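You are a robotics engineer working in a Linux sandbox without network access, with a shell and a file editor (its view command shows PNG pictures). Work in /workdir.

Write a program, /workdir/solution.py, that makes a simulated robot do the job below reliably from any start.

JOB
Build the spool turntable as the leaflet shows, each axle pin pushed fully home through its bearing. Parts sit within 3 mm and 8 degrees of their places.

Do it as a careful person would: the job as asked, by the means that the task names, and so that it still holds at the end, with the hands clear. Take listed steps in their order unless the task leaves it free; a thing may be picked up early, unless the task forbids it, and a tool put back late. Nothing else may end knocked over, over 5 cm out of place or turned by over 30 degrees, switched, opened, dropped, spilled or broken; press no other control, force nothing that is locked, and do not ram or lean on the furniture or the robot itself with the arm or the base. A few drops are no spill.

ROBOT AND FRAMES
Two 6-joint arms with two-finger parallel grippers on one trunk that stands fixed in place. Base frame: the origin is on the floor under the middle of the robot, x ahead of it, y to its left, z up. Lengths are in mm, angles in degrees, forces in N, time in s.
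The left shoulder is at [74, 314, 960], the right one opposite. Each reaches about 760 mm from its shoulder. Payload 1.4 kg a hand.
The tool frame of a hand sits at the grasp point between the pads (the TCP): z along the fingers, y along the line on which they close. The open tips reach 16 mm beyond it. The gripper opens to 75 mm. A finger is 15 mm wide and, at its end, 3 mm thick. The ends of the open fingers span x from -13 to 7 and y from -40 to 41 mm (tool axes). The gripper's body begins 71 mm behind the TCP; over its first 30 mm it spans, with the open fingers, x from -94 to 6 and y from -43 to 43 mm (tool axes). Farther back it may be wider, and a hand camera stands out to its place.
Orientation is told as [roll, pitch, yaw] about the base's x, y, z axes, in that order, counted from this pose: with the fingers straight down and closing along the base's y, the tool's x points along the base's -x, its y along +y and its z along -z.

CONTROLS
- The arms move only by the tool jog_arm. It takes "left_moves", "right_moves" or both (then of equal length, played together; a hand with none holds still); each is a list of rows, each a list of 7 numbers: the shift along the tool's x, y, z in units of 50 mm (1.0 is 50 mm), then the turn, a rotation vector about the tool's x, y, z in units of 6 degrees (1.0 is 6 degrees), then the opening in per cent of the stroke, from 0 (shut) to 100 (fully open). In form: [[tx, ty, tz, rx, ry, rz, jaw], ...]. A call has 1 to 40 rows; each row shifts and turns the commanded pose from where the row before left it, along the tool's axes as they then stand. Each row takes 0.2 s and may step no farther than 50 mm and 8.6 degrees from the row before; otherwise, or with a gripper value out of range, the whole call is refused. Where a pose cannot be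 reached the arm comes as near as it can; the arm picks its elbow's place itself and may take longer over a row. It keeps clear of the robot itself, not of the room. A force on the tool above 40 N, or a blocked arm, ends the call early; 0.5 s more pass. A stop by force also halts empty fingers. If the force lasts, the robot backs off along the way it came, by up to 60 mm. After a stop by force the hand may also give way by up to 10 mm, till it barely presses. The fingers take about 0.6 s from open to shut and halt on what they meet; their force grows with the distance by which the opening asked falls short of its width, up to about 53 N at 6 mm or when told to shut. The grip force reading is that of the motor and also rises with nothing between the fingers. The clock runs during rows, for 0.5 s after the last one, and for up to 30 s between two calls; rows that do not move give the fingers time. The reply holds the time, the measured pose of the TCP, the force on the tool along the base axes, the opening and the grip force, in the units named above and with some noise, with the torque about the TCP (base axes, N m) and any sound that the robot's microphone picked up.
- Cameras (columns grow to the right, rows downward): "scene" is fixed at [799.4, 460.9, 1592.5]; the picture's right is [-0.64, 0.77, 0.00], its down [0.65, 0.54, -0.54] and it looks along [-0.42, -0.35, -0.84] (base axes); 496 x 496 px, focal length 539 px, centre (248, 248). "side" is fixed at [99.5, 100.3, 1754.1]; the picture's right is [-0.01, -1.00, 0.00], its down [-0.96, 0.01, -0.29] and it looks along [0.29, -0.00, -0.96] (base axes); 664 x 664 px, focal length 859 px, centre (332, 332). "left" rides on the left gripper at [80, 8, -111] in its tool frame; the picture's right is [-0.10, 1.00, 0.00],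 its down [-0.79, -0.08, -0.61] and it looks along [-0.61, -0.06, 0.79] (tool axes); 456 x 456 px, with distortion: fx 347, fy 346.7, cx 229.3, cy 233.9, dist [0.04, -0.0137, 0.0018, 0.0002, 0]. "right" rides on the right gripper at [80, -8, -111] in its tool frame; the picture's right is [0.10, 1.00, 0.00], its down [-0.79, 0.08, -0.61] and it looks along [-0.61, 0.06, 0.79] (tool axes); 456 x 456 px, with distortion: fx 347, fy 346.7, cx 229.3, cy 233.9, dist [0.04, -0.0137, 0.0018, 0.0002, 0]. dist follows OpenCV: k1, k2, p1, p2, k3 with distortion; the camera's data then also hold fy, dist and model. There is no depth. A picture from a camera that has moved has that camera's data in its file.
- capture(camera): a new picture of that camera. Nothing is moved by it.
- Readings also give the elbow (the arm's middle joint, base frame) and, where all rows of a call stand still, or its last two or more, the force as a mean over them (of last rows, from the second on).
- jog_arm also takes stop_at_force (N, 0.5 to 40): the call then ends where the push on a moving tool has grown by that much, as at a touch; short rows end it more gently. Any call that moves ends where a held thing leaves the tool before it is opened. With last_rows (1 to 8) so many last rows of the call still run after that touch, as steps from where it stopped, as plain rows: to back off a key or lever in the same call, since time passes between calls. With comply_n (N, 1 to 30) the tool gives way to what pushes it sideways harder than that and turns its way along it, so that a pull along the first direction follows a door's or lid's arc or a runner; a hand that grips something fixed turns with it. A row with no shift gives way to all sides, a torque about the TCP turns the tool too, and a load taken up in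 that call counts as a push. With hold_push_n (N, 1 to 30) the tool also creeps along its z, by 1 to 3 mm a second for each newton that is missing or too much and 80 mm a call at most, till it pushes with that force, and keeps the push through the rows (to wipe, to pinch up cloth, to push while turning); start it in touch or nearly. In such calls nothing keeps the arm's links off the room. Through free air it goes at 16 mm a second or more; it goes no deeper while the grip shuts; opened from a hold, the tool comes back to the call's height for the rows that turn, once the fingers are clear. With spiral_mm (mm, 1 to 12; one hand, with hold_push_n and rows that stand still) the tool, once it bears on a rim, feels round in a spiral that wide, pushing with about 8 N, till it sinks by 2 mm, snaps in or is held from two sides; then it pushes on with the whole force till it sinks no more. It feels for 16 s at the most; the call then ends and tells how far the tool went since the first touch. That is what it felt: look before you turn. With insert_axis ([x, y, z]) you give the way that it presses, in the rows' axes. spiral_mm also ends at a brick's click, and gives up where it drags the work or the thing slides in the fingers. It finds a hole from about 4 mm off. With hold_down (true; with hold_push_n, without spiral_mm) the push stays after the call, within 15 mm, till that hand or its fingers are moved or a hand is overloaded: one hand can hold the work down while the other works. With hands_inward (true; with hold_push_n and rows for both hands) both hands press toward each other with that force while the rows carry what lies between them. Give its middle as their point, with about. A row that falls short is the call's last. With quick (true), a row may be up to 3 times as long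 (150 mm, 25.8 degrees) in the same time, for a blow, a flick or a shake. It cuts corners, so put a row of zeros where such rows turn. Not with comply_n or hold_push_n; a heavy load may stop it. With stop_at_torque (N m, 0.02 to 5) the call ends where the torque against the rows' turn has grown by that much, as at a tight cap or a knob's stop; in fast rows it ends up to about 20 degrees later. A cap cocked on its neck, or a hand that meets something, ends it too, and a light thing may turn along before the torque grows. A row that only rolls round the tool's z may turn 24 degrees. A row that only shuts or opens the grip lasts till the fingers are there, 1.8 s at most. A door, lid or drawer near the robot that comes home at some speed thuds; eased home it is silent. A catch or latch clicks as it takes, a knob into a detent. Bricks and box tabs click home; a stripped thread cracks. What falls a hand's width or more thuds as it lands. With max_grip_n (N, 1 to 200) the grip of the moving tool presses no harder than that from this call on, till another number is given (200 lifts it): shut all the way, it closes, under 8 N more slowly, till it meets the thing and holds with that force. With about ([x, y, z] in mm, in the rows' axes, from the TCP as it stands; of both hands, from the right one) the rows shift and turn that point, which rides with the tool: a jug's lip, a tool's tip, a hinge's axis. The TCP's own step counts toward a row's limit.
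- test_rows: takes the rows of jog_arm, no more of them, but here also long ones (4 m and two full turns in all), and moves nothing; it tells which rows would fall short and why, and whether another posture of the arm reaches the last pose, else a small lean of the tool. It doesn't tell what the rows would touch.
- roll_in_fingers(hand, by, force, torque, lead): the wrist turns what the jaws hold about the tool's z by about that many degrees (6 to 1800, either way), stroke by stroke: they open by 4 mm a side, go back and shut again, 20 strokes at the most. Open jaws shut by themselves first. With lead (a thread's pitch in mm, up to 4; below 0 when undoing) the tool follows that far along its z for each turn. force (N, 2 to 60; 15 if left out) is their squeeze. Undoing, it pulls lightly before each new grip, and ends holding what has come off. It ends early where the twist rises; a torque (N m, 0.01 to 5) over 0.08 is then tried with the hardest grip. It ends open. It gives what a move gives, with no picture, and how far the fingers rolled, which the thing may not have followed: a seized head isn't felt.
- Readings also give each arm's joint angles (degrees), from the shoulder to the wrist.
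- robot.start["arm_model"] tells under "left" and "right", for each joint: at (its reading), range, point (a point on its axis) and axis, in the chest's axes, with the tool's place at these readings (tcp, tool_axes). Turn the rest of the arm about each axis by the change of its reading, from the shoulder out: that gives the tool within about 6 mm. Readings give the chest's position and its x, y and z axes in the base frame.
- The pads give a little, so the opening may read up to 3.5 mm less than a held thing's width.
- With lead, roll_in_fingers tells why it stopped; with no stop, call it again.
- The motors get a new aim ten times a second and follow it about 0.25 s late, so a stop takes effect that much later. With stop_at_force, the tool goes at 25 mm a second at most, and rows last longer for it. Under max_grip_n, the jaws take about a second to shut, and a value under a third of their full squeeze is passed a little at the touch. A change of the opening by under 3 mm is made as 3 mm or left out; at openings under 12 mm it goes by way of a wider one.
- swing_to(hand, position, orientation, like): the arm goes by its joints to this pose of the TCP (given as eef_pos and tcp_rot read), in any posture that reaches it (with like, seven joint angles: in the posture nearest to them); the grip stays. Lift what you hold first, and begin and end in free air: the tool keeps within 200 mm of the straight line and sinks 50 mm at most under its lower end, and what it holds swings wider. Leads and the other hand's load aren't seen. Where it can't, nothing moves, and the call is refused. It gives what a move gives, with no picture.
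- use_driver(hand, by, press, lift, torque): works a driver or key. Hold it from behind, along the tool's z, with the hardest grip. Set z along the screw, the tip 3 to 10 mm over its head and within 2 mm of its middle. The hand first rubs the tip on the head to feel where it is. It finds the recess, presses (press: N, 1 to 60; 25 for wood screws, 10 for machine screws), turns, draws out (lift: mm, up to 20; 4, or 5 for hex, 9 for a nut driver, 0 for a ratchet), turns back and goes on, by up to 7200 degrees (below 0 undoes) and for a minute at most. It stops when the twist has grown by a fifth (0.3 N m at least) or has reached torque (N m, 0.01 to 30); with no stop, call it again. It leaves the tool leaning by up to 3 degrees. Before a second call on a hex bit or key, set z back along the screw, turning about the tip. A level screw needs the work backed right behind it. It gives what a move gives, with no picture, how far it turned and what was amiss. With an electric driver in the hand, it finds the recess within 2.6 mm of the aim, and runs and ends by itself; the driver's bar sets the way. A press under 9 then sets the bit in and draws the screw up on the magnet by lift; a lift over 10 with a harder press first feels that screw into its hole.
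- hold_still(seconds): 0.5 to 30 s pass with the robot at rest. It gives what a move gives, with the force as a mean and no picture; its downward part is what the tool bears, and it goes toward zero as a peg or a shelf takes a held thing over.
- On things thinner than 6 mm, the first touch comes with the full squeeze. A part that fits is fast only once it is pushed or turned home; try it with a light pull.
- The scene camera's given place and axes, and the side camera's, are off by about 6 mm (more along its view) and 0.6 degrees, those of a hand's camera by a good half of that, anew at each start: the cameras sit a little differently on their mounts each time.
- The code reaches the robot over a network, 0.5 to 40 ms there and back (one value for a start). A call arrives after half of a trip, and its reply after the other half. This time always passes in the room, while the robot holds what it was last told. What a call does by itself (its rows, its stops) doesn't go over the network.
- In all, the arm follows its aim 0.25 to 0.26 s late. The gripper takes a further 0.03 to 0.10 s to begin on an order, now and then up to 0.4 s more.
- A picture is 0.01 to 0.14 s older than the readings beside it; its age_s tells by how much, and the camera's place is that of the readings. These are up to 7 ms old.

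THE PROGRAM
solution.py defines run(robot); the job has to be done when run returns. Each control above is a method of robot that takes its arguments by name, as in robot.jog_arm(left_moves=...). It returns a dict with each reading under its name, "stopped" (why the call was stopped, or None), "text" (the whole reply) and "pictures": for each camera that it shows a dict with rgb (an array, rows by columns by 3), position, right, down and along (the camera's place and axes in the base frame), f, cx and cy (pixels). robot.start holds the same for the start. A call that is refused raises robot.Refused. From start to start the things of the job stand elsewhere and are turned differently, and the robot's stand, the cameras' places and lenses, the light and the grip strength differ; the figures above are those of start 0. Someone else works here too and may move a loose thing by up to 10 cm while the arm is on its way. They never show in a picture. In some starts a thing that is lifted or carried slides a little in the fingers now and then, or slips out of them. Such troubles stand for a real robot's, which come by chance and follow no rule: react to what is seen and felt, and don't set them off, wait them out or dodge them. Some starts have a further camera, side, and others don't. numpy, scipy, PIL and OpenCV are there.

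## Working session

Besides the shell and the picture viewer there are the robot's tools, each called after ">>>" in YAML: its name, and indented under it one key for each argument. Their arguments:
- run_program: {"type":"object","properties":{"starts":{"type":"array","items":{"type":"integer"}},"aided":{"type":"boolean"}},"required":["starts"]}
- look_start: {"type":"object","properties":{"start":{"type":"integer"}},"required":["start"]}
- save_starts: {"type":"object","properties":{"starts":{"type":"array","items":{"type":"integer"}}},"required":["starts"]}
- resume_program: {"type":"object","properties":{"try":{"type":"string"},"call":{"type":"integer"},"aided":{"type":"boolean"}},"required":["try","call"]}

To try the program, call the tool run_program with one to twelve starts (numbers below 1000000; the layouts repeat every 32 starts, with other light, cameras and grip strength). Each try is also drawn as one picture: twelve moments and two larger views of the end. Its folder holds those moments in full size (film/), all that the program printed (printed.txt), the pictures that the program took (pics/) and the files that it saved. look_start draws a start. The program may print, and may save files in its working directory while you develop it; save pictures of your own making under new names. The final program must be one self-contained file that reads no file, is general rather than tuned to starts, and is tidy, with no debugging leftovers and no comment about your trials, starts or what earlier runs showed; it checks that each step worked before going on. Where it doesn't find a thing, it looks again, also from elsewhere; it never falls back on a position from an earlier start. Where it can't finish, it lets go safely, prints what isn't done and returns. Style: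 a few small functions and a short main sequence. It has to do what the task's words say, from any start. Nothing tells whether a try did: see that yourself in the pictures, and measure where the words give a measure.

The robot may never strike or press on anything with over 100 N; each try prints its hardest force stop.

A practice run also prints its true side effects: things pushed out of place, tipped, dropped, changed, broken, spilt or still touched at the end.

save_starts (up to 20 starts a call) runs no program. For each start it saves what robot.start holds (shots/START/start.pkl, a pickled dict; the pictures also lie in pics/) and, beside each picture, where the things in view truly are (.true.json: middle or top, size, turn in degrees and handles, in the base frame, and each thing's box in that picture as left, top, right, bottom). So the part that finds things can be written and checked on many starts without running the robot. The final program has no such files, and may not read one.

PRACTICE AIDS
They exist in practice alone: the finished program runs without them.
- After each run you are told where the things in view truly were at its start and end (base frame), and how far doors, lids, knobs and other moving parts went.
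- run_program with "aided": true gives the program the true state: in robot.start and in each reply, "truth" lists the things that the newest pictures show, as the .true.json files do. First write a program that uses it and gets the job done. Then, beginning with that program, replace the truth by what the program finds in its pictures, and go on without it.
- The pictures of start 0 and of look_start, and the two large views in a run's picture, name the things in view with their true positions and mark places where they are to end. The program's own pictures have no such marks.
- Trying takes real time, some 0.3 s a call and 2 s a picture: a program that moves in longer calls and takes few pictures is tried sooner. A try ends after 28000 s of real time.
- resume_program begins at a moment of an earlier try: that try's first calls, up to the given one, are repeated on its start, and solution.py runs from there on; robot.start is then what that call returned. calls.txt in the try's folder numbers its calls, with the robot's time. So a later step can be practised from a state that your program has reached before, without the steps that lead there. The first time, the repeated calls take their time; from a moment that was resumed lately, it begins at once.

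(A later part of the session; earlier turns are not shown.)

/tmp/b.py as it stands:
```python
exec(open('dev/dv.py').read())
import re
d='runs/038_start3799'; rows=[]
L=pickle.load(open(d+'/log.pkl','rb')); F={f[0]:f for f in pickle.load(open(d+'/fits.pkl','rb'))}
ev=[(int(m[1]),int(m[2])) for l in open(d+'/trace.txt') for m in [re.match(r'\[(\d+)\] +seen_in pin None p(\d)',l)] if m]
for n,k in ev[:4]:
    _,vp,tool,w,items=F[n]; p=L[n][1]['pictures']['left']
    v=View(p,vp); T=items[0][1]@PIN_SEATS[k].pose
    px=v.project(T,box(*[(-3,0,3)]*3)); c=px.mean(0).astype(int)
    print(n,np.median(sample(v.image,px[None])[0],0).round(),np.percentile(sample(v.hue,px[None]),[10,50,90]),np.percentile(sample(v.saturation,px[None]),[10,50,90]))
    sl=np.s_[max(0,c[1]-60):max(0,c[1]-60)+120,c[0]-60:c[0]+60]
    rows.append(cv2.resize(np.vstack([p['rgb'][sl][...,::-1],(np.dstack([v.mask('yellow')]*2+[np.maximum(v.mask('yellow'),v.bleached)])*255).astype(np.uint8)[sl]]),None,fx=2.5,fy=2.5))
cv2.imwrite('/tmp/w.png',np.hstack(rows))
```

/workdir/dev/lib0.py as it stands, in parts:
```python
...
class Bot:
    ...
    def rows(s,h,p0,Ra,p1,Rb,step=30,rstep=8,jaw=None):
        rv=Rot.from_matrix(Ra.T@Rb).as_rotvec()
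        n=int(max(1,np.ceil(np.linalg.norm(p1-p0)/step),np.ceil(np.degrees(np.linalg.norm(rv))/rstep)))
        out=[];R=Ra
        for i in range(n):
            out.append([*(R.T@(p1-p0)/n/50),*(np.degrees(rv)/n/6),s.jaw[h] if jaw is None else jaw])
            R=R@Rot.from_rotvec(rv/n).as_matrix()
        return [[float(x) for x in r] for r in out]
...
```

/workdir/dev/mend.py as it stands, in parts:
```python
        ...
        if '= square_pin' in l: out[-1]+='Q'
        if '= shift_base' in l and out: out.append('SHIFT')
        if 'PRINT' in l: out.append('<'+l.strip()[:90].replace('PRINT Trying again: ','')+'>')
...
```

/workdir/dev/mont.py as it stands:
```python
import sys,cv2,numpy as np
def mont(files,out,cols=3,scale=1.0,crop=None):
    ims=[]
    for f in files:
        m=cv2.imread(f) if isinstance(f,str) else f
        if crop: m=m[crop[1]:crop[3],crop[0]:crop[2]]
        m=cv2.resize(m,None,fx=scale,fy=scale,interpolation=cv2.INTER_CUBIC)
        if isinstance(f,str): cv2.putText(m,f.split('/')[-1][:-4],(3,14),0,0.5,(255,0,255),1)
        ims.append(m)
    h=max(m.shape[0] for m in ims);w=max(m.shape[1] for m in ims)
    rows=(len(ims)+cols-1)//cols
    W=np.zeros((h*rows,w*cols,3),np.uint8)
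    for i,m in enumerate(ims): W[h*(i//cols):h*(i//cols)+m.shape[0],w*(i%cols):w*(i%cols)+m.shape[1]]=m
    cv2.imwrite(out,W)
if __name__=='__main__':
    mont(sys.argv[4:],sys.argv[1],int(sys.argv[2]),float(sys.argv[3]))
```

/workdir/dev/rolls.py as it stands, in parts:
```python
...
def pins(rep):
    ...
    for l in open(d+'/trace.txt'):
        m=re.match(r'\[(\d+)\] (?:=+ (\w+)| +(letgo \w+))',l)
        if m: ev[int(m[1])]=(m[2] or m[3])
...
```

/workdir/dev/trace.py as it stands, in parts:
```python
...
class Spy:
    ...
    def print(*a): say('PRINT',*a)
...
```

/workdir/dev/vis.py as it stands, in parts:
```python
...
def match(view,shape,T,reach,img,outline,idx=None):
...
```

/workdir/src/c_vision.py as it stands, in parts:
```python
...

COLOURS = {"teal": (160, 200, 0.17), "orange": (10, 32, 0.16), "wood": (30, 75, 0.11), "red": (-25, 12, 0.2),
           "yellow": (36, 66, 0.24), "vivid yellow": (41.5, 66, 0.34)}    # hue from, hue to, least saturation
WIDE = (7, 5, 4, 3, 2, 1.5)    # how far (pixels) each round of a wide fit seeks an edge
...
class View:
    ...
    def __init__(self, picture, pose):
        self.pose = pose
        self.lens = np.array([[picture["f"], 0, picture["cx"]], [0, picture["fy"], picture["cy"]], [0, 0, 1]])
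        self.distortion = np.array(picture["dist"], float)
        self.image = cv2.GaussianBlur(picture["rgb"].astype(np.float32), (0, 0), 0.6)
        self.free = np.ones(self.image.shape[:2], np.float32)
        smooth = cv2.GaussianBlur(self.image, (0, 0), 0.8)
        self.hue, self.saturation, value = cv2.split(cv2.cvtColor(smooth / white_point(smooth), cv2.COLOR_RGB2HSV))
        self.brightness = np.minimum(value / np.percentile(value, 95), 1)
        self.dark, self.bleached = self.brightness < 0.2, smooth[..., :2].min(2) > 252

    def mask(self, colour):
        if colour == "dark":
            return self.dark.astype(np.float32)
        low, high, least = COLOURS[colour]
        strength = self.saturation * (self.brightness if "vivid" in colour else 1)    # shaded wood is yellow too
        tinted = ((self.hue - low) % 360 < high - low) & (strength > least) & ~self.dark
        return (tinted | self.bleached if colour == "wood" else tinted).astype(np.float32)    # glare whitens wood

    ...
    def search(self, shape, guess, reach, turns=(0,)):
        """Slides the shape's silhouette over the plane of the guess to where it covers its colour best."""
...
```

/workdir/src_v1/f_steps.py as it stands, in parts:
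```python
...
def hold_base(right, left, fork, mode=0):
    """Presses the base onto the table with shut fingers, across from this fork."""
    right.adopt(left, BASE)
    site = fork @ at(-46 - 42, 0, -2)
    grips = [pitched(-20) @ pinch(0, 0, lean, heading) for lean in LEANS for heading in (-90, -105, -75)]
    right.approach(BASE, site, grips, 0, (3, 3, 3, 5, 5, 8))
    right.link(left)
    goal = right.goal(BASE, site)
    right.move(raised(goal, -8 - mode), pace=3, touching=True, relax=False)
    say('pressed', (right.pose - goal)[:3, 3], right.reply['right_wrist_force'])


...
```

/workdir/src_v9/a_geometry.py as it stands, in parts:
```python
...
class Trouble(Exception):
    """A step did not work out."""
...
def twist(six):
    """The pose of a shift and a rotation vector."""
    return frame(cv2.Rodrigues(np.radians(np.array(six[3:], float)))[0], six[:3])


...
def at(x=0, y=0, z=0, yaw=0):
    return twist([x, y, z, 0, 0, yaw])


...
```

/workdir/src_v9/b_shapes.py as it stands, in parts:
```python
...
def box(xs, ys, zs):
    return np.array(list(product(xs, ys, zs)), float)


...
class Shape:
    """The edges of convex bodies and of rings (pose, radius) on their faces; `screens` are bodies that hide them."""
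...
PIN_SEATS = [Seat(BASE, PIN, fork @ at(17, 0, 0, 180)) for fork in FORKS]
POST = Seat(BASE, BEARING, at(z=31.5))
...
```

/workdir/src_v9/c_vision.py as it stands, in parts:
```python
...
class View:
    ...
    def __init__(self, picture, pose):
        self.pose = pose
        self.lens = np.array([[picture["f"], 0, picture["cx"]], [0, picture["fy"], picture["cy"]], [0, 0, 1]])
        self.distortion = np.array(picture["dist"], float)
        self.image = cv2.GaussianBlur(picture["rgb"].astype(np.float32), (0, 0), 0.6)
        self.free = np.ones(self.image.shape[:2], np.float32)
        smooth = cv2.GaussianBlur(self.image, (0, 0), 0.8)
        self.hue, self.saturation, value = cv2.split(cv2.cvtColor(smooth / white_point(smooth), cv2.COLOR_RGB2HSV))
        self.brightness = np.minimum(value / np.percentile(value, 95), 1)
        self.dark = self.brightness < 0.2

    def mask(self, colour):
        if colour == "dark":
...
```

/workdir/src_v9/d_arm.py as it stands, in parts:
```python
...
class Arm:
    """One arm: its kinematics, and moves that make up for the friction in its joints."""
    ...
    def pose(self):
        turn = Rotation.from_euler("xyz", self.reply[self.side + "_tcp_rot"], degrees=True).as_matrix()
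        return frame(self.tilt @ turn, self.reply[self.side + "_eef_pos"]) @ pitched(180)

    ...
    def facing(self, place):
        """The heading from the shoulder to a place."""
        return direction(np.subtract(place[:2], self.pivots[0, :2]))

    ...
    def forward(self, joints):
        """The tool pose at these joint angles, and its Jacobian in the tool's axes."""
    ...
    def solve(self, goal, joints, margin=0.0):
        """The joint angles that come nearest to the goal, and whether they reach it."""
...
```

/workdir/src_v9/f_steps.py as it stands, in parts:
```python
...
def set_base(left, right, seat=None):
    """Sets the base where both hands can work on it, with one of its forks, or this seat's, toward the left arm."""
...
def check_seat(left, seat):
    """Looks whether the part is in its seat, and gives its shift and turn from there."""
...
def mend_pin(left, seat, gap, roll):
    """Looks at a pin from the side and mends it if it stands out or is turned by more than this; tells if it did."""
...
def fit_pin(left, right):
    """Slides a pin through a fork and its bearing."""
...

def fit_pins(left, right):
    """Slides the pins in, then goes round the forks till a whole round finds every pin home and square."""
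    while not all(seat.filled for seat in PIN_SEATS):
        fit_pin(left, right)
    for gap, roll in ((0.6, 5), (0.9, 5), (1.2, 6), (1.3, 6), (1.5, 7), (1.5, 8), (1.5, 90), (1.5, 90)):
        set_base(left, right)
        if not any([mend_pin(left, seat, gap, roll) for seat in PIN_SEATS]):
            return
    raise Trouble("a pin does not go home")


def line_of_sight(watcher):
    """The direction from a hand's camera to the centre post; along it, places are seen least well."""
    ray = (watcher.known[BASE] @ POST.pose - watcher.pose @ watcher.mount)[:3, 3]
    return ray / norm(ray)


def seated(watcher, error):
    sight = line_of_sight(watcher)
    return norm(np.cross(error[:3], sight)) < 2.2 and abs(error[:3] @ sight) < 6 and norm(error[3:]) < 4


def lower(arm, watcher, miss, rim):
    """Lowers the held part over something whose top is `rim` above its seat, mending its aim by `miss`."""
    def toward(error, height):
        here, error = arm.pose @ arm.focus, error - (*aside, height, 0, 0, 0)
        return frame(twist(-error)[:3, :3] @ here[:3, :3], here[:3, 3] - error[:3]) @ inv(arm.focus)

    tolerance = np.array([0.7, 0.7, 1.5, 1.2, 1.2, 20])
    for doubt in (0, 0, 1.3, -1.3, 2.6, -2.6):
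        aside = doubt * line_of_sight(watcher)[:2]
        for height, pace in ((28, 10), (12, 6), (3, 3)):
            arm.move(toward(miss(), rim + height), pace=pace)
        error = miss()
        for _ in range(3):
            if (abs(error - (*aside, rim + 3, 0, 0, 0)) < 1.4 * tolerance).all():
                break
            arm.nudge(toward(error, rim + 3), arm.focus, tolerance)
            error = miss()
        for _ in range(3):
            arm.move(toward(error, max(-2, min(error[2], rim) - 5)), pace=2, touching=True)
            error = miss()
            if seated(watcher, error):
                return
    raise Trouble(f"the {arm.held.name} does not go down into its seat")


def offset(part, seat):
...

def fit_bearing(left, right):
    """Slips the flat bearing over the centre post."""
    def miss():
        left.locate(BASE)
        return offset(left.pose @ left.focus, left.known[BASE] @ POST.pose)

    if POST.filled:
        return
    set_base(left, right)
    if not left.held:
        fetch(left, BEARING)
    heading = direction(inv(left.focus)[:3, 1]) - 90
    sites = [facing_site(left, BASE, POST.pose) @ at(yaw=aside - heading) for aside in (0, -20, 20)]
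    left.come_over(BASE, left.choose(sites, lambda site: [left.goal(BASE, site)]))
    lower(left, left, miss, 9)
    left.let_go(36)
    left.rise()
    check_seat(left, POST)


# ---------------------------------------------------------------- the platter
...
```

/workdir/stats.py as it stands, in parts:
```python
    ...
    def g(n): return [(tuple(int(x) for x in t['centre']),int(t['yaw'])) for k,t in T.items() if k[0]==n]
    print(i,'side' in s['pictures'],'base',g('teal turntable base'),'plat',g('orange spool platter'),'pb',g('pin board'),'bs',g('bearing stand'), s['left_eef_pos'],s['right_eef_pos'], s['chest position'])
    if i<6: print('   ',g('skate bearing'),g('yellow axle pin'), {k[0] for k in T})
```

View /tmp/w.png

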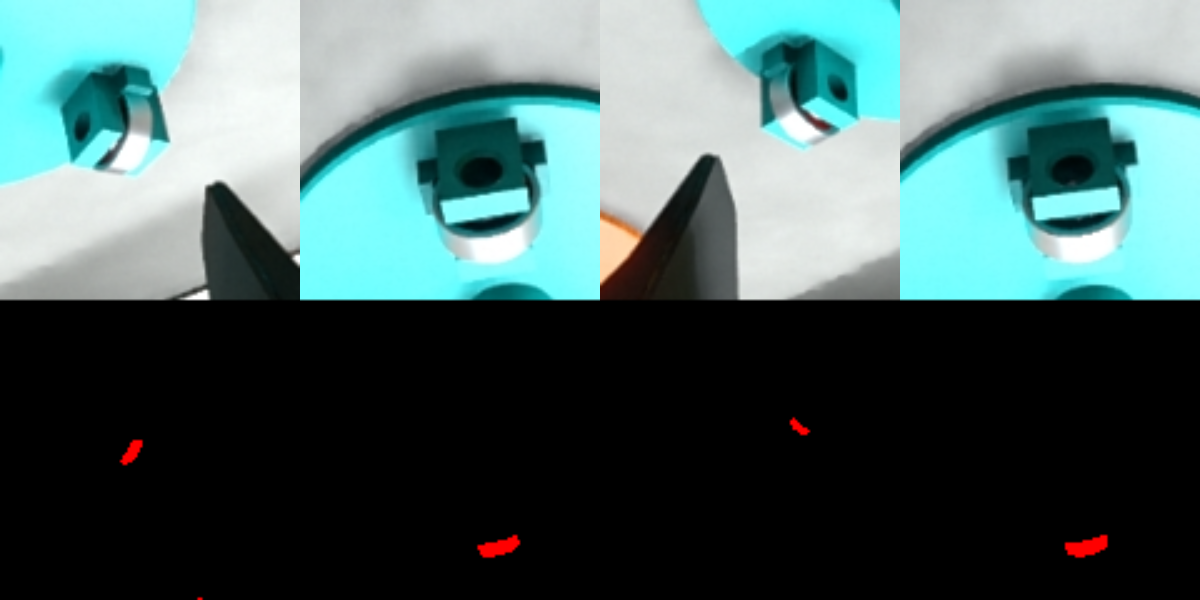

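```bash
cd /workdir; sed -i 's/ev\[:4\]/ev[6:10]/' /tmp/b.py; python3 /tmp/b.py
```

```text
367 [255. 255. 200.] [52.95 54.04 54.96] [0.21 0.22 0.72]
473 [255. 255. 202.] [53.69 53.95 55.14] [0.21 0.21 0.3 ]
549 [255. 255. 198.] [52.26 54.4  54.9 ] [0.22 0.23 0.72]
615 [255. 255. 198.] [52.32 53.63 55.45] [0.19 0.23 0.56]
```

View /tmp/w.png

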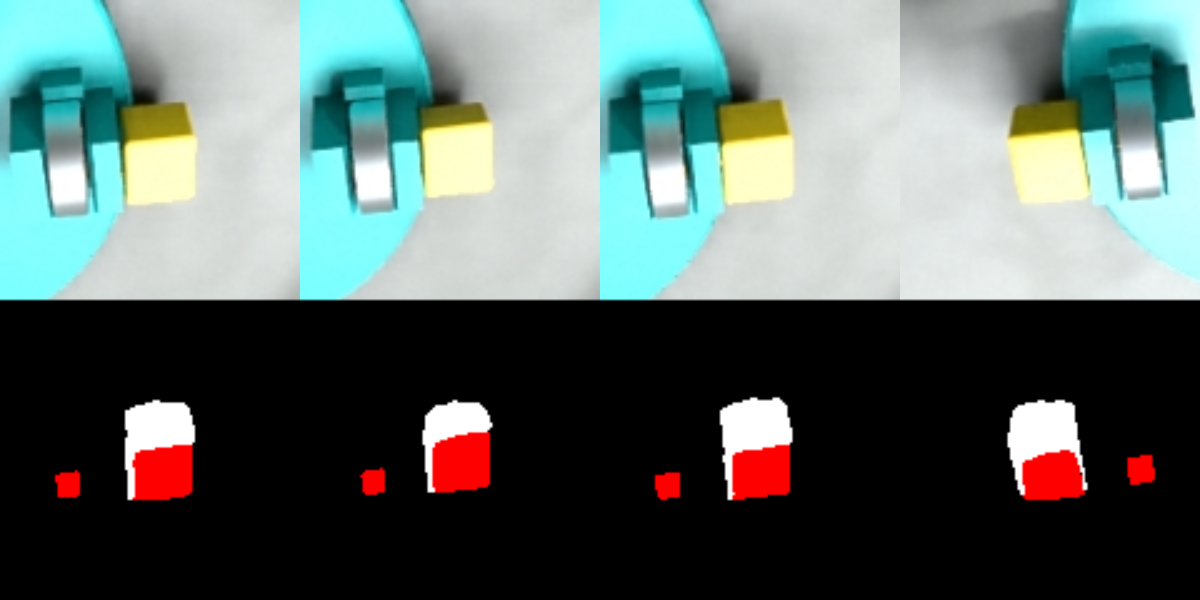

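```bash
cd /workdir; python3 - <<'E'
import sys; sys.path.insert(0,'dev'); from sub import *
sub('src/c_vision.py',
('''COLOURS = {"teal": (160, 200, 0.17), "orange": (10, 32, 0.16), "wood": (30, 75, 0.11), "red": (-25, 12, 0.2),
           "yellow": (36, 66, 0.24), "vivid yellow": (41.5, 66, 0.34)}    # hue from, hue to, least saturation''',
'''COLOURS = {"teal": (160, 200, 0.17), "orange": (10, 32, 0.16), "red": (-25, 12, 0.2),
           "yellow": (30, 75, 0.11), "vivid yellow": (41.5, 66, 0.34)}    # hue from, hue to, least saturation'''),
('''(tinted | self.bleached if colour == "wood" else tinted).astype(np.float32)    # glare whitens wood''',
'''(tinted | self.bleached if colour == "yellow" else tinted).astype(np.float32)'''),
('''        self.dark, self.bleached = self.brightness < 0.2, smooth[..., :2].min(2) > 252
''','''        self.dark = self.brightness < 0.2
        self.bleached = smooth[..., :2].min(2) > 252    # strong light whitens what is yellow
'''))
s=open('src/b_shapes.py').read().replace('"wood"','"yellow"'); open('src/b_shapes.py','w').write(s)
E
grep -n '"wood"\|"yellow"' src/*.py | cut -c1-170
cat > dev/w5.py <<'E'
# platter's true path from rim height to the end, with the pins' rolls
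import sys,glob,pickle,re,numpy as np
sys.path.insert(0,'dev'); from rolls import *
for d in sorted(sum((glob.glob(f'runs/{a}*') for a in sys.argv[1:]),[])):
    L=pickle.load(open(d+'/log.pkl','rb')); a=[int(m[1]) for l in open(d+'/trace.txt') for m in [re.match(r'\[(\d+)\] = watch_base',l)] if m]
    if not a: continue
    out=[]; y0=None
    for n in range(a[-1],len(L)):
        tag,rep,k=L[n]; T=rep.get('truth') or []; p=[t for t in T if 'platter' in t['name']]; b=[t for t in T if 'teal' in t['name']]
        if tag!='cap' or not p or not b or p[0]['centre'][2]>783: continue
        y=p[0]['yaw']-b[0]['yaw']; y0=y if y0 is None else y0; r=pins(rep)
        out.append(f"z{p[0]['centre'][2]-774:.0f} y{(y-y0+180)%360-180:.0f} b{b[0]['yaw']:.0f} {'/'.join(str(r.get(i,'-')) for i in range(3))}")
    print(d[5:],' | '.join(out))
E
python3 dev/w5.py 035 036 038
```

```text
src/b_shapes.py:72:    return Shape("bearing stand", "yellow", [box((-90, 90), (-25, 25), (0, 8)), *rails, pedestal], gap=1.5)
src/b_shapes.py:134:BOARD = Shape("pin board", "yellow", [box((-70, 70), (-28, 28), (0, 8)), box((-70, 70), (8.3, 16.2), (8, 11))], gap=1.5)
src/c_vision.py:4:           "yellow": (30, 75, 0.11), "vivid yellow": (41.5, 66, 0.34)}    # hue from, hue to, least saturation
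src/c_vision.py:43:        return (tinted | self.bleached if colour == "yellow" else tinted).astype(np.float32)
src/c_vision.py:199:        return miss if quality > 0.45 and view.share("yellow", pose, box(*[(-3, 0, 3)] * 3)) > 0.6 else None
035_start3750 z1 y0 b-72 3/3/2 | z0 y0 b-72 8/3/8 | z0 y0 b-72 8/3/8
035_start3753 z2 y0 b-73 3/8/2 | z0 y0 b-73 8/5/0 | z0 y0 b-73 8/5/0
035_start3758 z6 y0 b44 3/11/2 | z0 y0 b44 3/8/2 | z0 y0 b44 3/8/2 | z0 y0 b44 3/8/2
035_start3761 z6 y0 b-175 2/2/2 | z2 y0 b-175 2/2/2 | z3 y0 b-175 2/2/2 | z3 y0 b-175 2/2/2 | z9 y1 b-175 2/2/2 | z5 y1 b-175 2/2/2 | z4 y1 b-175 2/2/2 | z3 y1 b-175 2/2/2 | z3 y1 b-175 2/2/0 | z3 y1 b-175 2/2/0 | z0 y1 b-175 2/0/3 | z0 y1 b-175 3/0/3 | z0 y1 b-175 3/0/3
035_start3767 z8 y0 b-64 0/0/2 | z7 y0 b-64 0/0/2 | z0 y0 b-64 0/2/2 | z0 y0 b-64 0/3/8 | z0 y0 b-64 0/3/8
035_start3773 z9 y0 b175 3/8/2 | z6 y0 b175 3/8/6 | z6 y0 b175 3/8/6 | z2 y0 b175 3/8/6 | z0 y0 b175 8/8/8 | z0 y0 b175 8/8/8
036_start3781 z7 y0 b51 3/2/2 | z7 y0 b51 3/2/2 | z7 y0 b51 3/2/2 | z7 y0 b51 3/2/2 | z9 y0 b51 3/0/6 | z7 y-1 b51 3/0/6 | z6 y-1 b51 3/0/6 | z4 y-1 b51 3/0/6 | z4 y-1 b51 3/0/6 | z2 y-1 b51 3/0/6 | z0 y-1 b51 3/3/6 | z0 y-1 b51 8/3/8 | z0 y-1 b51 8/3/8
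036_start3786 z0 y0 b171 19/19/8 | z0 y0 b171 15/15/10 | z0 y0 b171 15/15/10
036_start3790 z2 y0 b46 2/3/2 | z0 y0 b46 2/8/0 | z0 y0 b46 2/8/0
036_start3795 z2 y0 b49 2/0/11 | z0 y0 b49 3/1/8 | z0 y0 b49 3/1/8
036_start3803 z9 y0 b171 0/3/6 | z9 y-1 b171 0/3/6 | z1 y-1 b171 3/3/6 | z0 y-1 b171 8/8/8 | z0 y-1 b171 8/8/8
036_start3806 z2 y0 b-65 0/3/0 | z0 y0 b-65 8/8/0 | z0 y0 b-65 8/8/0
036_start3831 z8 y0 b58 2/2/0 | z9 y1 b58 2/2/0 | z7 y1 b58 2/2/3 | z7 y1 b58 2/0/3 | z6 y1 b58 0/3/3 | z6 y1 b58 0/3/3 | z7 y2 b58 3/3/3 | z8 y2 b58 3/3/3 | z8 y2 b58 3/3/3 | z8 y2 b58 3/3/3 | z8 y2 b58 3/3/3 | z7 y4 b58 3/3/3 | z9 y4 b58 3/3/3 | z7 y4 b58 3/3/3 | z7 y4 b58 3/3/3 | z7 y5 b58 3/3/3 | z8 y5 b58 3/3/3 | z8 y5 b58 3/3/3 | z8 y5 b58 3/3/3 | z9 y1 b58 3/3/3 | z5 y1 b58 3/3/3 | z1 y1 b58 3/3/3 | z0 y1 b58 8/8/8 | z0 y1 b58 8/8/8
038_start27 z2 y0 b173 8/0/8 | z0 y0 b173 8/8/8 | z0 y0 b173 8/8/8
038_start29 z1 y0 b176 8/0/0 | z0 y0 b176 8/1/0 | z0 y0 b176 8/1/0
038_start5016 z9 y0 b175 2/2/3 | z1 y3 b175 2/3/3 | z0 y3 b175 0/3/8 | z0 y3 b175 0/3/8
038_start9 z0 y0 b-74 3/2/19 | z0 y0 b-74 8/0/15 | z0 y0 b-74 8/0/15
```

```bash
cd /workdir; python3 - <<'E'
import sys,glob,pickle,re,numpy as np
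sys.path.insert(0,'dev'); from rolls import *
for d in ('runs/036_start3786','runs/038_start9'):
    L=pickle.load(open(d+'/log.pkl','rb')); tr=open(d+'/trace.txt').read().splitlines()
    ev={}
    for l in tr:
        m=re.match(r'\[(\d+)\] (?:=+ (\w+)| +(letgo \w+))',l)
        if m: ev[int(m[1])]=(m[2] or m[3])
    a=[n for n,v in ev.items() if v=='fit_bearing'][0]; out=[]; last=None
    for n in range(a-10,len(L)):
        if n in ev: out.append(f'<{n} {ev[n]}>')
        r=pins(L[n][1])
        if L[n][0]=='cap' and r and r!=last: out.append(f"{n}:{'/'.join(str(r.get(i,'-')) for i in range(3))}"); last=r
    print(d,' '.join(out))
    print('\n'.join(re.sub(' +',' ',l)[:120] for l in tr if 'offset' in l and int(l[1:l.index(']')])>max(n for n,v in ev.items() if v=='watch_base')))
    print([(n,L[n][1]['right_wrist_force']) for n in range(len(L)-14,len(L)) if L[n][0]=='jog_arm'])
E
```

```text
Traceback (most recent call last):
  File "<stdin>", line 9, in <module>
IndexError: list index out of range
```

```bash
cd /workdir; python3 - <<'E'
import sys,glob,pickle,re,numpy as np
sys.path.insert(0,'dev'); from rolls import *
for d in ('runs/036_start3786','runs/038_start9'):
    L=pickle.load(open(d+'/log.pkl','rb')); tr=[l for l in open(d+'/trace.txt').read().splitlines() if l.startswith('[')]
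    ev={}
    for l in tr:
        m=re.match(r'\[(\d+)\] (?:=+ (\w+)| +(letgo \w+))',l)
        if m: ev.setdefault(int(m[1]),[]).append(m[2] or m[3])
    a=[n for n,v in ev.items() if 'fit_bearing' in v][0]; out=[]; last=None
    for n in range(a-10,len(L)):
        if n in ev: out.append(f'<{n} {ev[n][-1]}>')
        r=pins(L[n][1])
        if L[n][0]=='cap' and r and r!=last: out.append(f"{n}:{'/'.join(str(r.get(i,'-')) for i in range(3))}"); last=r
    print(d,' '.join(out))
    print('\n'.join(re.sub(' +',' ',l)[:120] for l in tr if 'offset' in l and int(l[1:l.index(']')])>max(n for n,v in ev.items() if 'watch_base' in v)))
    print([(n,L[n][1]['right_wrist_force'],L[n][1]['right_eef_pos'][2]) for n in range(len(L)-16,len(L)-4) if L[n][0]=='jog_arm'])
E
```

```text
runs/036_start3786 345:2/3/8 <352 fetch> <363 lower> 380:2/8/8 392:6/8/8 411:11/8/8 <422 letgo flat> 422:11/19/8 <425 take_platter> <435 watch_base> <439 lower> <448 letgo platter> 448:19/19/8 451:15/15/10
[440] offset [ 5.6 -2.1 43.8 -0.9 0.3 -0. ] true [ 5. -1. 44.]
[442] offset [-0.8 -2.3 31.6 -0.7 -0.1 0. ] true [-1. -2. 31.]
[444] offset [ 0.4 -1.1 19.6 -0.5 -0.3 -0. ] true [ 0. -1. 19.]
[446] offset [ 0.4 0.3 11.9 0. -0.1 -0. ] true [ 0. 1. 12.]
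[448] offset [ 0.3 -0.7 0.2 -0.2 0.3 0. ] true [ 0. -1. 0.]
[451] offset [ 0.3 -0.6 -0.3 -0.3 -0.3 -0. ] true [ 0. -1. 0.]
[(439, [-0.7, -0.2, -1.1], 831.8), (441, [0.0, -1.0, -0.6], 819.6), (443, [0.6, 1.1, -1.0], 807.6), (445, [-0.6, 0.2, -0.4], 799.6), (447, [-0.6, -0.1, -0.1], 788.3), (449, [0.2, 0.6, -0.7], 788.5), (450, [-0.7, -0.8, -0.7], 830.3)]
runs/038_start9 330:0/2/8 <340 fetch> <351 lower> 368:3/2/19 <397 letgo flat> <400 take_platter> <410 watch_base> <414 lower> <423 letgo platter> 426:8/0/15
[415] offset [-1.3 -4. 45.5 -0.1 -1.2 0. ] true [-3. -3. 46.]
[417] offset [ 0.9 1.4 37.7 0.2 -0.4 -0. ] true [-1. 2. 38.]
[419] offset [-0.8 0.2 20.6 0.1 0.1 -0. ] true [-2. 1. 21.]
[421] offset [ 0.3 0.6 9.9 0. -0.1 -0. ] true [-1. 1. 10.]
[423] offset [ 0.4 -1.2 0. -0.3 -0. 0. ] true [-1. 0. 0.]
[426] offset [ 0.6 -1.1 -0.8 -0.3 -0.3 0. ] true [-1. 0. 0.]
[(414, [1.1, 0.7, -1.5], 834.6), (416, [-0.6, -0.1, -0.9], 826.7), (418, [-0.5, -0.8, -0.8], 809.8), (420, [-0.1, -0.6, -0.9], 799.2), (422, [-1.4, -1.5, -0.9], 789.6), (424, [-1.0, -0.7, 0.1], 789.8), (425, [0.0, 0.8, -0.4], 826.8)]
```

```bash
cd /workdir; cat > dev/w6.py <<'E'
# flat bearing: calls spent in lower(), and the offsets (seen / true)
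import sys,glob,re
for d in sorted(sum((glob.glob(f'runs/{a}*') for a in sys.argv[2:]),[])):
    try: tr=[l for l in open(d+'/trace.txt').read().splitlines() if l.startswith('[')]
    except Exception: continue
    on=False; rows=[]
    for l in tr:
        if "= lower ['left'" in l: on=True; rows=[]
        if on and 'offset' in l: rows.append(re.sub(r'\[ ','[',re.sub(' +',' ',l)).replace('. ',' '))
        if on and ('letgo' in l or 'PRINT' in l): on=False
    if sys.argv[1]=='n': print(d[5:].replace('_start',':'),len(rows),end=' | ')
    else: print(d); print('\n'.join(rows))
E
python3 dev/w6.py n 027 028 032 033 035 036 038; echo; python3 dev/w6.py v 036_start3786 038_start9
```

```text
027:3524 23 | 027:3525 6 | 027:3530 6 | 027:3532 6 | 027:3535 9 | 027:3537 7 | 027:3540 13 | 027:3541 6 | 027:3542 6 | 027:3546 8 | 027:3547 6 | 027:3548 13 | 028:3552 7 | 028:3553 6 | 028:3555 6 | 028:3558 5 | 028:3560 6 | 028:3562 7 | 032:3623 14 | 032:3629 7 | 032:3634 6 | 032:3642 7 | 032:3653 7 | 032:3658 14 | 032:3668 6 | 032:3670 14 | 033:3634 0 | 033:3668 7 | 033:3681 7 | 033:3686 15 | 033:3693 6 | 033:3700 8 | 035:3750 33 | 035:3753 6 | 035:3758 6 | 035:3761 6 | 035:3767 6 | 035:3773 33 | 036:3781 7 | 036:3786 29 | 036:3790 7 | 036:3795 6 | 036:3799 0 | 036:3803 6 | 036:3806 6 | 036:3831 7 | 038:18 0 | 038:27 6 | 038:29 6 | 038:3799 0 | 038:5016 6 | 038:9 23 | 
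runs/036_start3786
[364] offset [-6.5 -5.5 59.4 0.6 0.5 0 ] true [-6 -6 59.5]
[366] offset [1.4 -1.3 40.7 0 -0.4 -0 ] true [2 -1 41.5]
[368] offset [0.4 0.8 21.8 -0.3 0.1 0 ] true [1 1 22.5]
[370] offset [-0.7 2.6 9.1 0.1 0 -0 ] true [-1 2 9.5]
[373] offset [0.3 -0.1 12.7 -0.1 -0.2 -0 ] true [0 0 13.5]
[375] offset [1.9 -1.8 8.7 -0.6 -0.7 -0 ] true [2 -2 9.5]
[377] offset [1.9 -1.9 8.6 -0.3 -0.4 0 ] true [2 -2 9.5]
[379] offset [2.1 -2.2 8.6 -0.4 -0.5 -0 ] true [1 -1 9.5]
[380] offset [2.1 -2.2 8.6 -0.4 -0.5 -0 ] true [1 -1 9.5]
[382] offset [-0.3 0.3 36.5 0.3 0.2 0 ] true [-1 1 36.5]
[384] offset [1.1 -1.7 23.5 -0.4 -0.3 0 ] true [0 -1 23.5]
[386] offset [0.8 -0.1 12.3 0.1 -0.2 0 ] true [0 1 12.5]
[388] offset [0.3 -1 7.7 -0.3 -0.2 -0 ] true [0 0 8.5]
[390] offset [0.3 -0.8 7.6 -0.3 -0.2 0 ] true [0 0 7.5]
[392] offset [0.5 -0.5 7.3 -0.3 -0.3 -0 ] true [0 0 7.5]
[393] offset [0.6 -0.5 7.3 -0.3 -0.3 0 ] true [0 0 7.5]
[395] offset [-0.3 0.4 33.8 0.6 0.5 -0 ] true [-1 1 34.5]
[397] offset [1 -1 22.6 -0.2 -0.2 0 ] true [1 -1 23.5]
[399] offset [1.7 -1.8 14.2 -0.5 -0.5 -0 ] true [2 -1 14.5]
[405] offset [0 -0.1 10.7 0.1 -0 0 ] true [0 0 11.5]
[407] offset [0.7 -0.7 7.6 -0.1 -0.2 0 ] true [0 -1 7.5]
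[409] offset [1.5 -1.4 8.4 -0.2 -0.3 -0 ] true [2 -1 8.5]
[411] offset [1.4 -1.3 8.3 -0.2 -0.3 0 ] true [2 -1 8.5]
[412] offset [1.4 -1.3 8.4 -0.2 -0.2 -0 ] true [2 -1 8.5]
[414] offset [-1.3 1.6 37.1 0.3 0.2 -0 ] true [-1 2 37.5]
[416] offset [0.9 -0.8 23.9 -0.3 -0.3 0 ] true [1 0 24.5]
[418] offset [-0.8 1.1 11.9 -0 -0 -0 ] true [-1 2 12.5]
[420] offset [-0.9 1.2 8.6 -0.3 -0.3 0 ] true [-2 2 8.5]
[422] offset [0.1 -0.1 2.4 0.1 0.1 -0 ] true [0 0 2.5]
runs/038_start9
[352] offset [-0.4 -1.1 62.7 -0.2 -0.2 -0 ] true [0 -1 62.5]
[354] offset [1.4 1.5 37.9 -0.1 -0.3 0 ] true [2 1 37.5]
[356] offset [0.1 0.2 21.7 -0 0.1 0 ] true [0 0 21.5]
[358] offset [-2 1.7 9.8 0.4 0.5 0 ] true [-2 2 9.5]
[362] offset [-0.4 -0.5 11.5 -0.2 0.5 0 ] true [0 -1 11.5]
[364] offset [2.2 -1.8 9 -0.5 -0.2 -0 ] true [3 -2 9.5]
[366] offset [2.9 -2.8 9.1 -0.5 -0.7 0 ] true [3 -3 9.5]
[368] offset [3 -2.9 9.1 -0.6 -0.6 0 ] true [3 -3 9.5]
[369] offset [3 -2.9 9.1 -0.6 -0.7 0 ] true [3 -3 9.5]
[371] offset [1 -0.9 37.3 -0.4 -0.6 0 ] true [1 -1 37.5]
[373] offset [0.3 0.2 20.7 -0.3 0 0 ] true [1 0 20.5]
[375] offset [-2.4 2.2 10.3 0.4 0.7 0 ] true [-2 2 10.5]
[377] offset [-0.3 0.5 11.3 0.1 0.4 -0 ] true [0 0 11.5]
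[379] offset [2.8 -2 9.2 -0.3 -0.2 -0 ] true [3 -2 9.5]
[381] offset [3.3 -2.5 9 -0.4 -0.5 0 ] true [3 -2 9.5]
[383] offset [4.4 -3.3 9.2 -0.5 -0.6 -0 ] true [4 -3 9.5]
[384] offset [4.4 -3.4 9.1 -0.5 -0.6 0 ] true [4 -3 9.5]
[386] offset [2.8 -2.1 38.1 -0.4 -0.5 0 ] true [2 -2 38.5]
[388] offset [2.1 -1.5 20.8 0.1 0.2 -0 ] true [2 -1 20.5]
[390] offset [1.8 -1.4 14.5 -0.3 -0.4 -0 ] true [2 -1 14.5]
[393] offset [0.2 -0.9 12.5 -0.3 0.2 -0 ] true [0 0 12.5]
[395] offset [0 -0.2 3.4 -0 0 0 ] true [1 0 3.5]
[397] offset [0.1 -0.3 -0.1 0 0.1 -0 ] true [0 0 0.5]
```

```bash
cd /workdir; cat > /tmp/c.py <<'E'
exec(open('dev/dv.py').read())
import types
for d,ns in (('runs/038_start9',(353,355,357,359,360,361,363,370,372,374,376,378,394)),('runs/036_start3786',(367,369,371,372,374,385,387))):
    L=pickle.load(open(d+'/log.pkl','rb')); rob=types.SimpleNamespace(start=L[0][1]); a=Arm(rob,'left')
    cmd=a.forward(a.aim)[0]; q=a.aim; print(d)
    for n in range(1,max(ns)+1):
        tag,rep,k=L[n]
        if tag!='jog_arm': continue
        before=a.joints; Arm.reply=rep
        if 'left_moves' not in k: continue
        qs=[]
        for r in k['left_moves']:
            cmd=cmd@twist([*np.multiply(r[:3],50),*np.multiply(r[3:6],6)])
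            if n in ns: q=a.solve(cmd,before)[0]; qs.append(q)
        if rep['stopped']: cmd=a.pose
        if n in ns: print(n,'j3',before[2].round(),'moved',(a.joints-before).round(2),'lead end',(qs[-2]-a.joints).round(2),'rest',(qs[-1]-a.joints).round(2))
E
python3 /tmp/c.py
```

```text
runs/038_start9
353 j3 90.0 moved [-0.13  2.49  2.02 -4.4   0.   -0.21] lead end [-0.28  1.24  0.97 -0.67 -0.09 -0.56] rest [ 0.13 -0.26  0.28 -0.07 -0.09  0.21]
355 j3 92.0 moved [ 0.07  1.88  0.81 -2.51 -0.01  0.43] lead end [ 0.68  1.36  0.87 -0.6  -0.08  0.75] rest [ 0.27 -0.14  0.17  0.   -0.08 -0.02]
357 j3 93.0 moved [ 0.19  1.22  0.71 -1.33  0.13  0.09] lead end [ 0.51  1.18  0.82 -1.06  0.48 -0.02] rest [ 0.1  -0.32  0.12 -0.46 -0.08 -0.02]
359 j3 94.0 moved [-0.05 -0.11 -0.09 -0.6  -0.11 -0.05] lead end [ 0.19 -1.9   0.23 -0.77  0.05  0.09] rest [ 0.19 -0.39  0.23 -0.16  0.05  0.09]
360 j3 94.0 moved [-0.07  0.04 -0.02  0.18  0.01  0.03] lead end [ 0.2  -0.36  0.17  0.33 -0.08  0.96] rest [ 0.2  -0.36  0.17 -0.24 -0.08  0.21]
361 j3 94.0 moved [ 0.    0.05 -0.1   0.1   0.01  0.92] lead end [ 0.13 -0.37  0.25 -0.36 -0.07  0.84] rest [ 0.13 -0.37  0.25 -0.36 -0.07  0.05]
363 j3 94.0 moved [ 0.11  0.39  0.26 -1.34  0.28 -0.09] lead end [ 0.54  1.53  1.33 -1.23  0.66 -0.7 ] rest [ 0.13  0.01  0.64 -0.65  0.11  0.08]
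370 j3 94.0 moved [-0.08 -3.59 -1.29  5.2   0.03 -0.34] lead end [ 0.18 -1.57 -0.92  0.97 -0.12 -0.42] rest [ 0.18 -0.03 -0.24  0.39 -0.12  0.36]
372 j3 93.0 moved [ 0.04  2.12  0.43 -1.86 -0.25  0.13] lead end [-0.37  1.27  0.64 -0.33 -0.51  0.13] rest [ 0.04 -0.25 -0.06  0.28  0.04  0.13]
374 j3 93.0 moved [-0.07  1.15  0.47 -0.81  0.06 -0.06] lead end [ 0.69  1.23  0.47 -0.78  0.75  0.36] rest [ 0.27 -0.27 -0.24 -0.17  0.2   0.36]
376 j3 93.0 moved [-0.09 -0.04 -0.06 -0.5  -0.09  0.  ] lead end [ 0.3  -0.21 -0.14 -0.93  0.23  0.27] rest [ 0.3  -0.21 -0.14 -0.3   0.23  0.27]
378 j3 93.0 moved [ 0.15  0.5   0.03 -1.32  0.13  0.04] lead end [ 0.58  1.47  1.22 -1.34  0.77  0.26] rest [ 0.16 -0.03  0.52 -0.65  0.22  0.26]
394 j3 94.0 moved [ 0.14  0.96  0.71 -1.65  0.38 -0.06] lead end [ 0.59  1.4   0.69 -0.55  0.72 -0.56] rest [ 0.16 -0.14 -0.02  0.16  0.16  0.11]
runs/036_start3786
367 j3 59.0 moved [-0.11  0.89  2.71 -3.4  -0.5  -0.01] lead end [-0.74  1.14  0.59 -0.88 -0.72 -0.24] rest [-0.24 -0.37 -0.01 -0.2  -0.13 -0.24]
369 j3 61.0 moved [ 0.13  1.12  0.67 -1.3   0.32  0.03] lead end [ 0.33  1.    0.29 -0.78  0.44  0.28] rest [-0.17 -0.52 -0.3  -0.11 -0.14 -0.2 ]
371 j3 62.0 moved [-0.03  0.01 -0.09 -0.25  0.    1.67] lead end [-0.16 -2.34 -0.09 -0.83 -0.16  0.31] rest [-0.16 -0.82 -0.09 -0.17 -0.16 -0.17]
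372 j3 62.0 moved [ 0.01 -0.41  0.18 -0.14 -1.21 -5.16] lead end [-0.2  -2.05 -0.35 -0.03 -0.91 -0.63] rest [-0.19 -0.45 -0.35 -0.03 -0.33 -0.14]
374 j3 62.0 moved [ 0.    0.5   0.16 -1.16  0.06  0.02] lead end [-0.19  1.45  0.43 -0.56 -0.31 -0.17] rest [-0.19 -0.11 -0.15  0.11 -0.31 -0.17]
385 j3 61.0 moved [-0.05  1.02  0.66 -1.3   0.25  0.03] lead end [-0.17  1.04  0.65 -0.8   0.29 -0.25] rest [-0.17 -0.5   0.03 -0.1  -0.33 -0.25]
387 j3 62.0 moved [-0.07  0.35  0.48 -1.01 -0.3   0.04] lead end [-0.15  1.36  0.81 -1.02 -0.79  0.31] rest [-0.15 -0.18  0.19 -0.33 -0.18 -0.16]
```

```bash
cd /workdir; cat > dev/w7.py <<'E'
# first presses: offset before (radial, sideways, height) and after
import sys,glob,re,numpy as np
side=sys.argv[1]; rim=9 if side=='left' else 7; R=[]
for d in sorted(sum((glob.glob(f'runs/{a}*') for a in sys.argv[2:]),[])):
    try: tr=[l for l in open(d+'/trace.txt').read().splitlines() if l.startswith('[')]
    except Exception: continue
    on=False; seqs=[]
    for l in tr:
        m=re.search(r'track base q\S+ \[(.*?)\]',l)
        if m: b=np.array(m[1].split(),float)
        if f"= lower ['{side}'" in l: on=True; seqs.append([]); nud=0
        if on and 'nudged' in l: nud=1
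        if on and 'offset' in l:
            e=np.array(re.search(r'offset \[(.*?)\]',l)[1].split(),float); u=b[:2]-(60,300 if side=='left' else -300); u/=np.hypot(*u)
            seqs[-1].append((e[:2]@u,u[0]*e[1]-u[1]*e[0],e[2],nud)); nud=0
        if on and ('letgo' in l or 'PRINT' in l): on=False
    for s in seqs:
        i=0
        while i+3<len(s):
            j=i+3
            while j+1<len(s) and s[j+1][3]: j+=1
            k=j+1
            while k+1<len(s) and s[k+1][2]<rim+2.5 and k<j+3: k+=1
            if j+1>=len(s): break
            R.append((*s[j][:3],j>i+3,*s[j+1][:3],k-j,s[k][2]<5.5)); i=k+1
R=np.array(R,float); R=R[R[:,0].argsort()]
print(len(R),'ok',R[:,8].mean().round(2),'straight',R[R[:,3]==0,8].mean().round(2),(R[:,3]==0).sum(),'nudged',R[R[:,3]==1,8].mean().round(2))
for lo,hi in ((-9,-1),(-1,-.5),(-.5,0),(0,.5),(.5,1),(1,9)):
    r=R[(R[:,0]>=lo)&(R[:,0]<hi)]
    if len(r): print(lo,hi,len(r),'ok',r[:,8].mean().round(2),'first press',(r[:,6]<5.5).mean().round(2))
print('failed:',[tuple(r[[0,1,2,4,5,6]].round(1).tolist()) for r in R if not r[8]])
print('late ok:',[tuple(r[[0,1,2,4,5,6]].round(1).tolist()) for r in R if r[8] and r[6]>=5.5])
E
python3 dev/w7.py left 020 021 022 023 024 025 026 027 028 030 032 033 035 036 038; python3 dev/w7.py right 025 026 027 028 030 032 033 035 036 038
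```

```text
94 ok 0.81 straight 0.91 54 nudged 0.68
-9 -1 4 ok 1.0 first press 0.25
-1 -0.5 15 ok 0.87 first press 0.53
-0.5 0 20 ok 0.85 first press 0.55
0 0.5 35 ok 0.74 first press 0.54
0.5 1 18 ok 0.83 first press 0.44
1 9 2 ok 0.5 first press 0.5
failed: [(-0.6, 0.1, 11.6, 2.9, 0.1, 8.2), (-0.6, 0.2, 11.3, 3.4, 0.3, 9.2), (-0.4, 0.2, 12.9, -3.0, 0.2, 8.3), (-0.2, -1.0, 11.5, 2.4, 0.4, 8.8), (-0.1, 0.4, 11.1, 2.6, 0.4, 8.8), (0.0, -0.6, 11.5, 2.8, 0.1, 9.0), (0.1, -0.1, 10.7, 1.0, -0.0, 7.6), (0.1, 0.1, 11.6, 1.6, -0.6, 8.1), (0.2, 0.2, 12.5, 3.7, 0.2, 8.8), (0.3, -0.1, 12.7, 3.0, 0.1, 8.5), (0.3, 0.1, 12.7, 2.6, -0.0, 8.7), (0.4, 0.0, 13.4, 3.2, -0.0, 9.0), (0.4, -0.4, 13.3, 8.2, 1.3, 9.4), (0.5, 0.3, 12.2, 4.5, -0.7, 8.8), (0.7, 0.5, 12.3, 0.9, -0.5, 7.7), (0.8, -0.6, 10.9, -1.5, -0.7, 8.3), (1.0, -0.7, 14.0, 4.3, -0.6, 8.9), (1.1, 0.1, 13.3, -1.7, 0.3, 8.4)]
late ok: [(-1.3, -0.1, 11.8, -0.0, 0.4, 7.2), (-1.3, 0.3, 11.9, -1.5, 0.3, 8.6), (-1.1, -0.1, 12.2, 2.1, 0.1, 7.0), (-0.7, -0.1, 10.7, 0.5, 0.1, 8.3), (-0.7, 0.0, 12.6, -2.3, 0.1, 8.2), (-0.7, 0.1, 11.6, 0.3, -0.3, 6.9), (-0.6, 0.1, 13.3, 1.4, -0.6, 8.3), (-0.5, -0.1, 11.2, 2.1, -0.2, 8.4), (-0.4, -0.1, 11.8, 0.5, -0.1, 6.0), (-0.2, 0.3, 10.8, 0.2, 0.2, 5.6), (-0.2, 0.3, 11.6, 0.5, 0.1, 7.2), (-0.2, -0.3, 12.0, 0.4, 0.0, 5.5), (-0.1, 0.0, 12.7, -2.3, 0.2, 8.1), (-0.1, 0.6, 12.1, -2.0, 0.4, 8.2), (0.0, -0.1, 13.0, -3.5, 0.1, 8.6), (0.0, -0.3, 12.0, -2.5, -0.2, 8.1), (0.1, 0.3, 12.9, 2.0, 0.4, 6.8), (0.3, 0.8, 13.3, -1.4, 0.5, 8.2), (0.3, 0.8, 12.9, 2.0, -0.3, 6.2), (0.4, 0.4, 12.1, -0.1, -0.0, 5.7), (0.5, -0.0, 11.5, 0.9, -0.1, 7.1), (0.6, -0.8, 11.9, 0.5, 0.3, 7.2), (0.6, 0.2, 13.4, 0.3, -0.0, 7.3), (0.6, -0.1, 12.1, -0.9, -0.0, 8.0), (0.6, -0.0, 12.0, -0.1, 0.4, 7.8), (0.7, 0.5, 11.8, 0.7, 0.3, 8.1), (0.8, 0.2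, 13.9, 0.0, 0.1, 7.1), (0.9, 0.2, 13.8, 0.6, 0.2, 7.1)]
74 ok 0.84 straight 0.92 37 nudged 0.76
-9 -1 1 ok 1.0 first press 1.0
-1 -0.5 12 ok 0.92 first press 0.67
-0.5 0 19 ok 0.68 first press 0.58
0 0.5 26 ok 1.0 first press 0.73
0.5 1 14 ok 0.64 first press 0.57
1 9 2 ok 1.0 first press 0.5
failed: [(-0.7, -0.7, 9.7, 1.9, -0.8, 7.2), (-0.3, 0.1, 9.1, 1.9, 0.1, 7.0), (-0.2, 0.2, 11.1, 1.4, 0.5, 7.0), (-0.2, -0.7, 10.6, 2.4, -0.4, 6.9), (-0.1, 0.3, 9.3, 1.4, 0.4, 7.0), (-0.1, -0.2, 11.1, 1.9, -0.3, 6.6), (-0.0, -0.6, 10.3, 3.2, 0.3, 8.2), (0.6, -0.1, 9.7, 5.7, 0.5, 10.1), (0.7, 0.5, 11.5, 1.6, 0.2, 7.0), (0.7, -0.6, 9.7, 2.1, 0.7, 7.2), (0.8, 1.5, 11.5, 2.5, 1.5, 7.3), (0.9, -0.4, 10.5, 1.6, 0.2, 6.7)]
late ok: [(-0.8, -0.1, 8.9, 0.9, -0.2, 6.3), (-0.7, 0.5, 9.3, 0.9, 0.5, 7.3), (-0.7, 0.5, 11.7, -0.8, -0.5, 7.0), (-0.3, -0.1, 11.3, 0.5, -0.2, 5.8), (-0.0, 0.6, 10.5, -0.4, 0.3, 6.6), (0.0, 0.0, 10.3, 1.4, -0.9, 6.2), (0.1, 0.1, 8.5, 0.8, -0.6, 6.1), (0.2, -0.3, 11.1, -2.6, -0.2, 7.6), (0.2, -0.4, 10.2, 0.2, -0.6, 5.6), (0.2, 0.1, 8.1, 1.5, -0.4, 6.7), (0.3, 0.3, 10.7, -0.7, 0.5, 7.1), (0.3, 0.0, 10.4, 1.3, -0.2, 6.4), (0.6, 0.3, 11.5, 0.3, -0.8, 5.6), (1.0, 0.3, 11.7, 0.6, -0.2, 6.1)]
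```

```bash
cd /workdir; python3 - <<'E'
import sys; sys.path.insert(0,'dev'); from sub import *
sub('src/f_steps.py',
('''    tolerance = np.array([0.7, 0.7, 1.5, 1.2, 1.2, 20])
    for doubt in (0, 0, 1.3, -1.3, 2.6, -2.6):
        aside = doubt * line_of_sight(watcher)[:2]
''','''    tolerance = np.array([0.7, 0.7, 1.5, 1.2, 1.2, 20])
    outward = at(yaw=arm.facing(arm.pose[:3, 3]))[:2, 0]    # the soft arm yields this way as it presses down
    for short, doubt in ((0.7, 0), (1.7, 0), (1, -1.3), (1, 1.3), (1, -2.6), (1, 2.6)):
        aside = doubt * line_of_sight(watcher)[:2] - short * outward
'''),
('''            if seated(watcher, error):
                return
    raise Trouble(f"the {arm.held.name} does not go down''','''            if seated(watcher, error):
                return
            if error[:2] @ outward > 2.3:
                break
    raise Trouble(f"the {arm.held.name} does not go down'''),
('''def fit_pins(left, right):
    """Slides the pins in, then goes round the forks till a whole round finds every pin home and square."""
    while not all(seat.filled for seat in PIN_SEATS):
        fit_pin(left, right)
    for gap, roll in ((0.6, 5), (0.9, 5), (1.2, 6), (1.3, 6), (1.5, 7), (1.5, 8), (1.5, 90), (1.5, 90)):
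        set_base(left, right)
        if not any([mend_pin(left, seat, gap, roll) for seat in PIN_SEATS]):
            return
    raise Trouble("a pin does not go home")
''','''def settle_pins(left, right, limits):
    """Goes round the forks till a whole round finds every pin home and square."""
    for gap, roll in (*limits, (1.5, 8), (1.5, 8), (1.5, 90), (1.5, 90)):
        if not POST.filled:    # with its bearing on, the post cannot be gripped
            set_base(left, right)
        if not any([mend_pin(left, seat, gap, roll) for seat in PIN_SEATS]):
            return
    raise Trouble("a pin does not go home")


def fit_pins(left, right):
    while not all(seat.filled for seat in PIN_SEATS):
        fit_pin(left, right)
    settle_pins(left, right, [(0.6, 5), (0.9, 5), (1.2, 6), (1.3, 6), (1.5, 7)])
'''),
('''    """Slips the flat bearing over the centre post."""''','''    """Slips the flat bearing over the centre post, and looks whether that has jolted a pin."""'''),
('''    check_seat(left, POST)
''','''    check_seat(left, POST)
    settle_pins(left, right, [(1.5, 8)])
'''))
sub('src/b_shapes.py',('''BOARD = Shape("pin board", "yellow", [box((-70, 70), (-28, 28), (0, 8)), box((-70, 70), (8.3, 16.2), (8, 11))], gap=1.5)''',
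'''BOARD = Shape("pin board", "yellow", [box((-70, 70), (-28, 28), (0, 8)), box((-70, 70), (8.3, 16.2), (8, 11))],
              gap=1.5)'''))
E
awk 'length>120{print FILENAME": "FNR}' src/*.py; ./mk.sh m1
sed -i "s/        if '= shift_base' in l and out: out.append('SHIFT')/        if '= shift_base' in l and out: out.append('SHIFT')\n        if '== fit_bearing' in l: out.append('BRG')/" dev/mend.py
```

```text
(no output)
```

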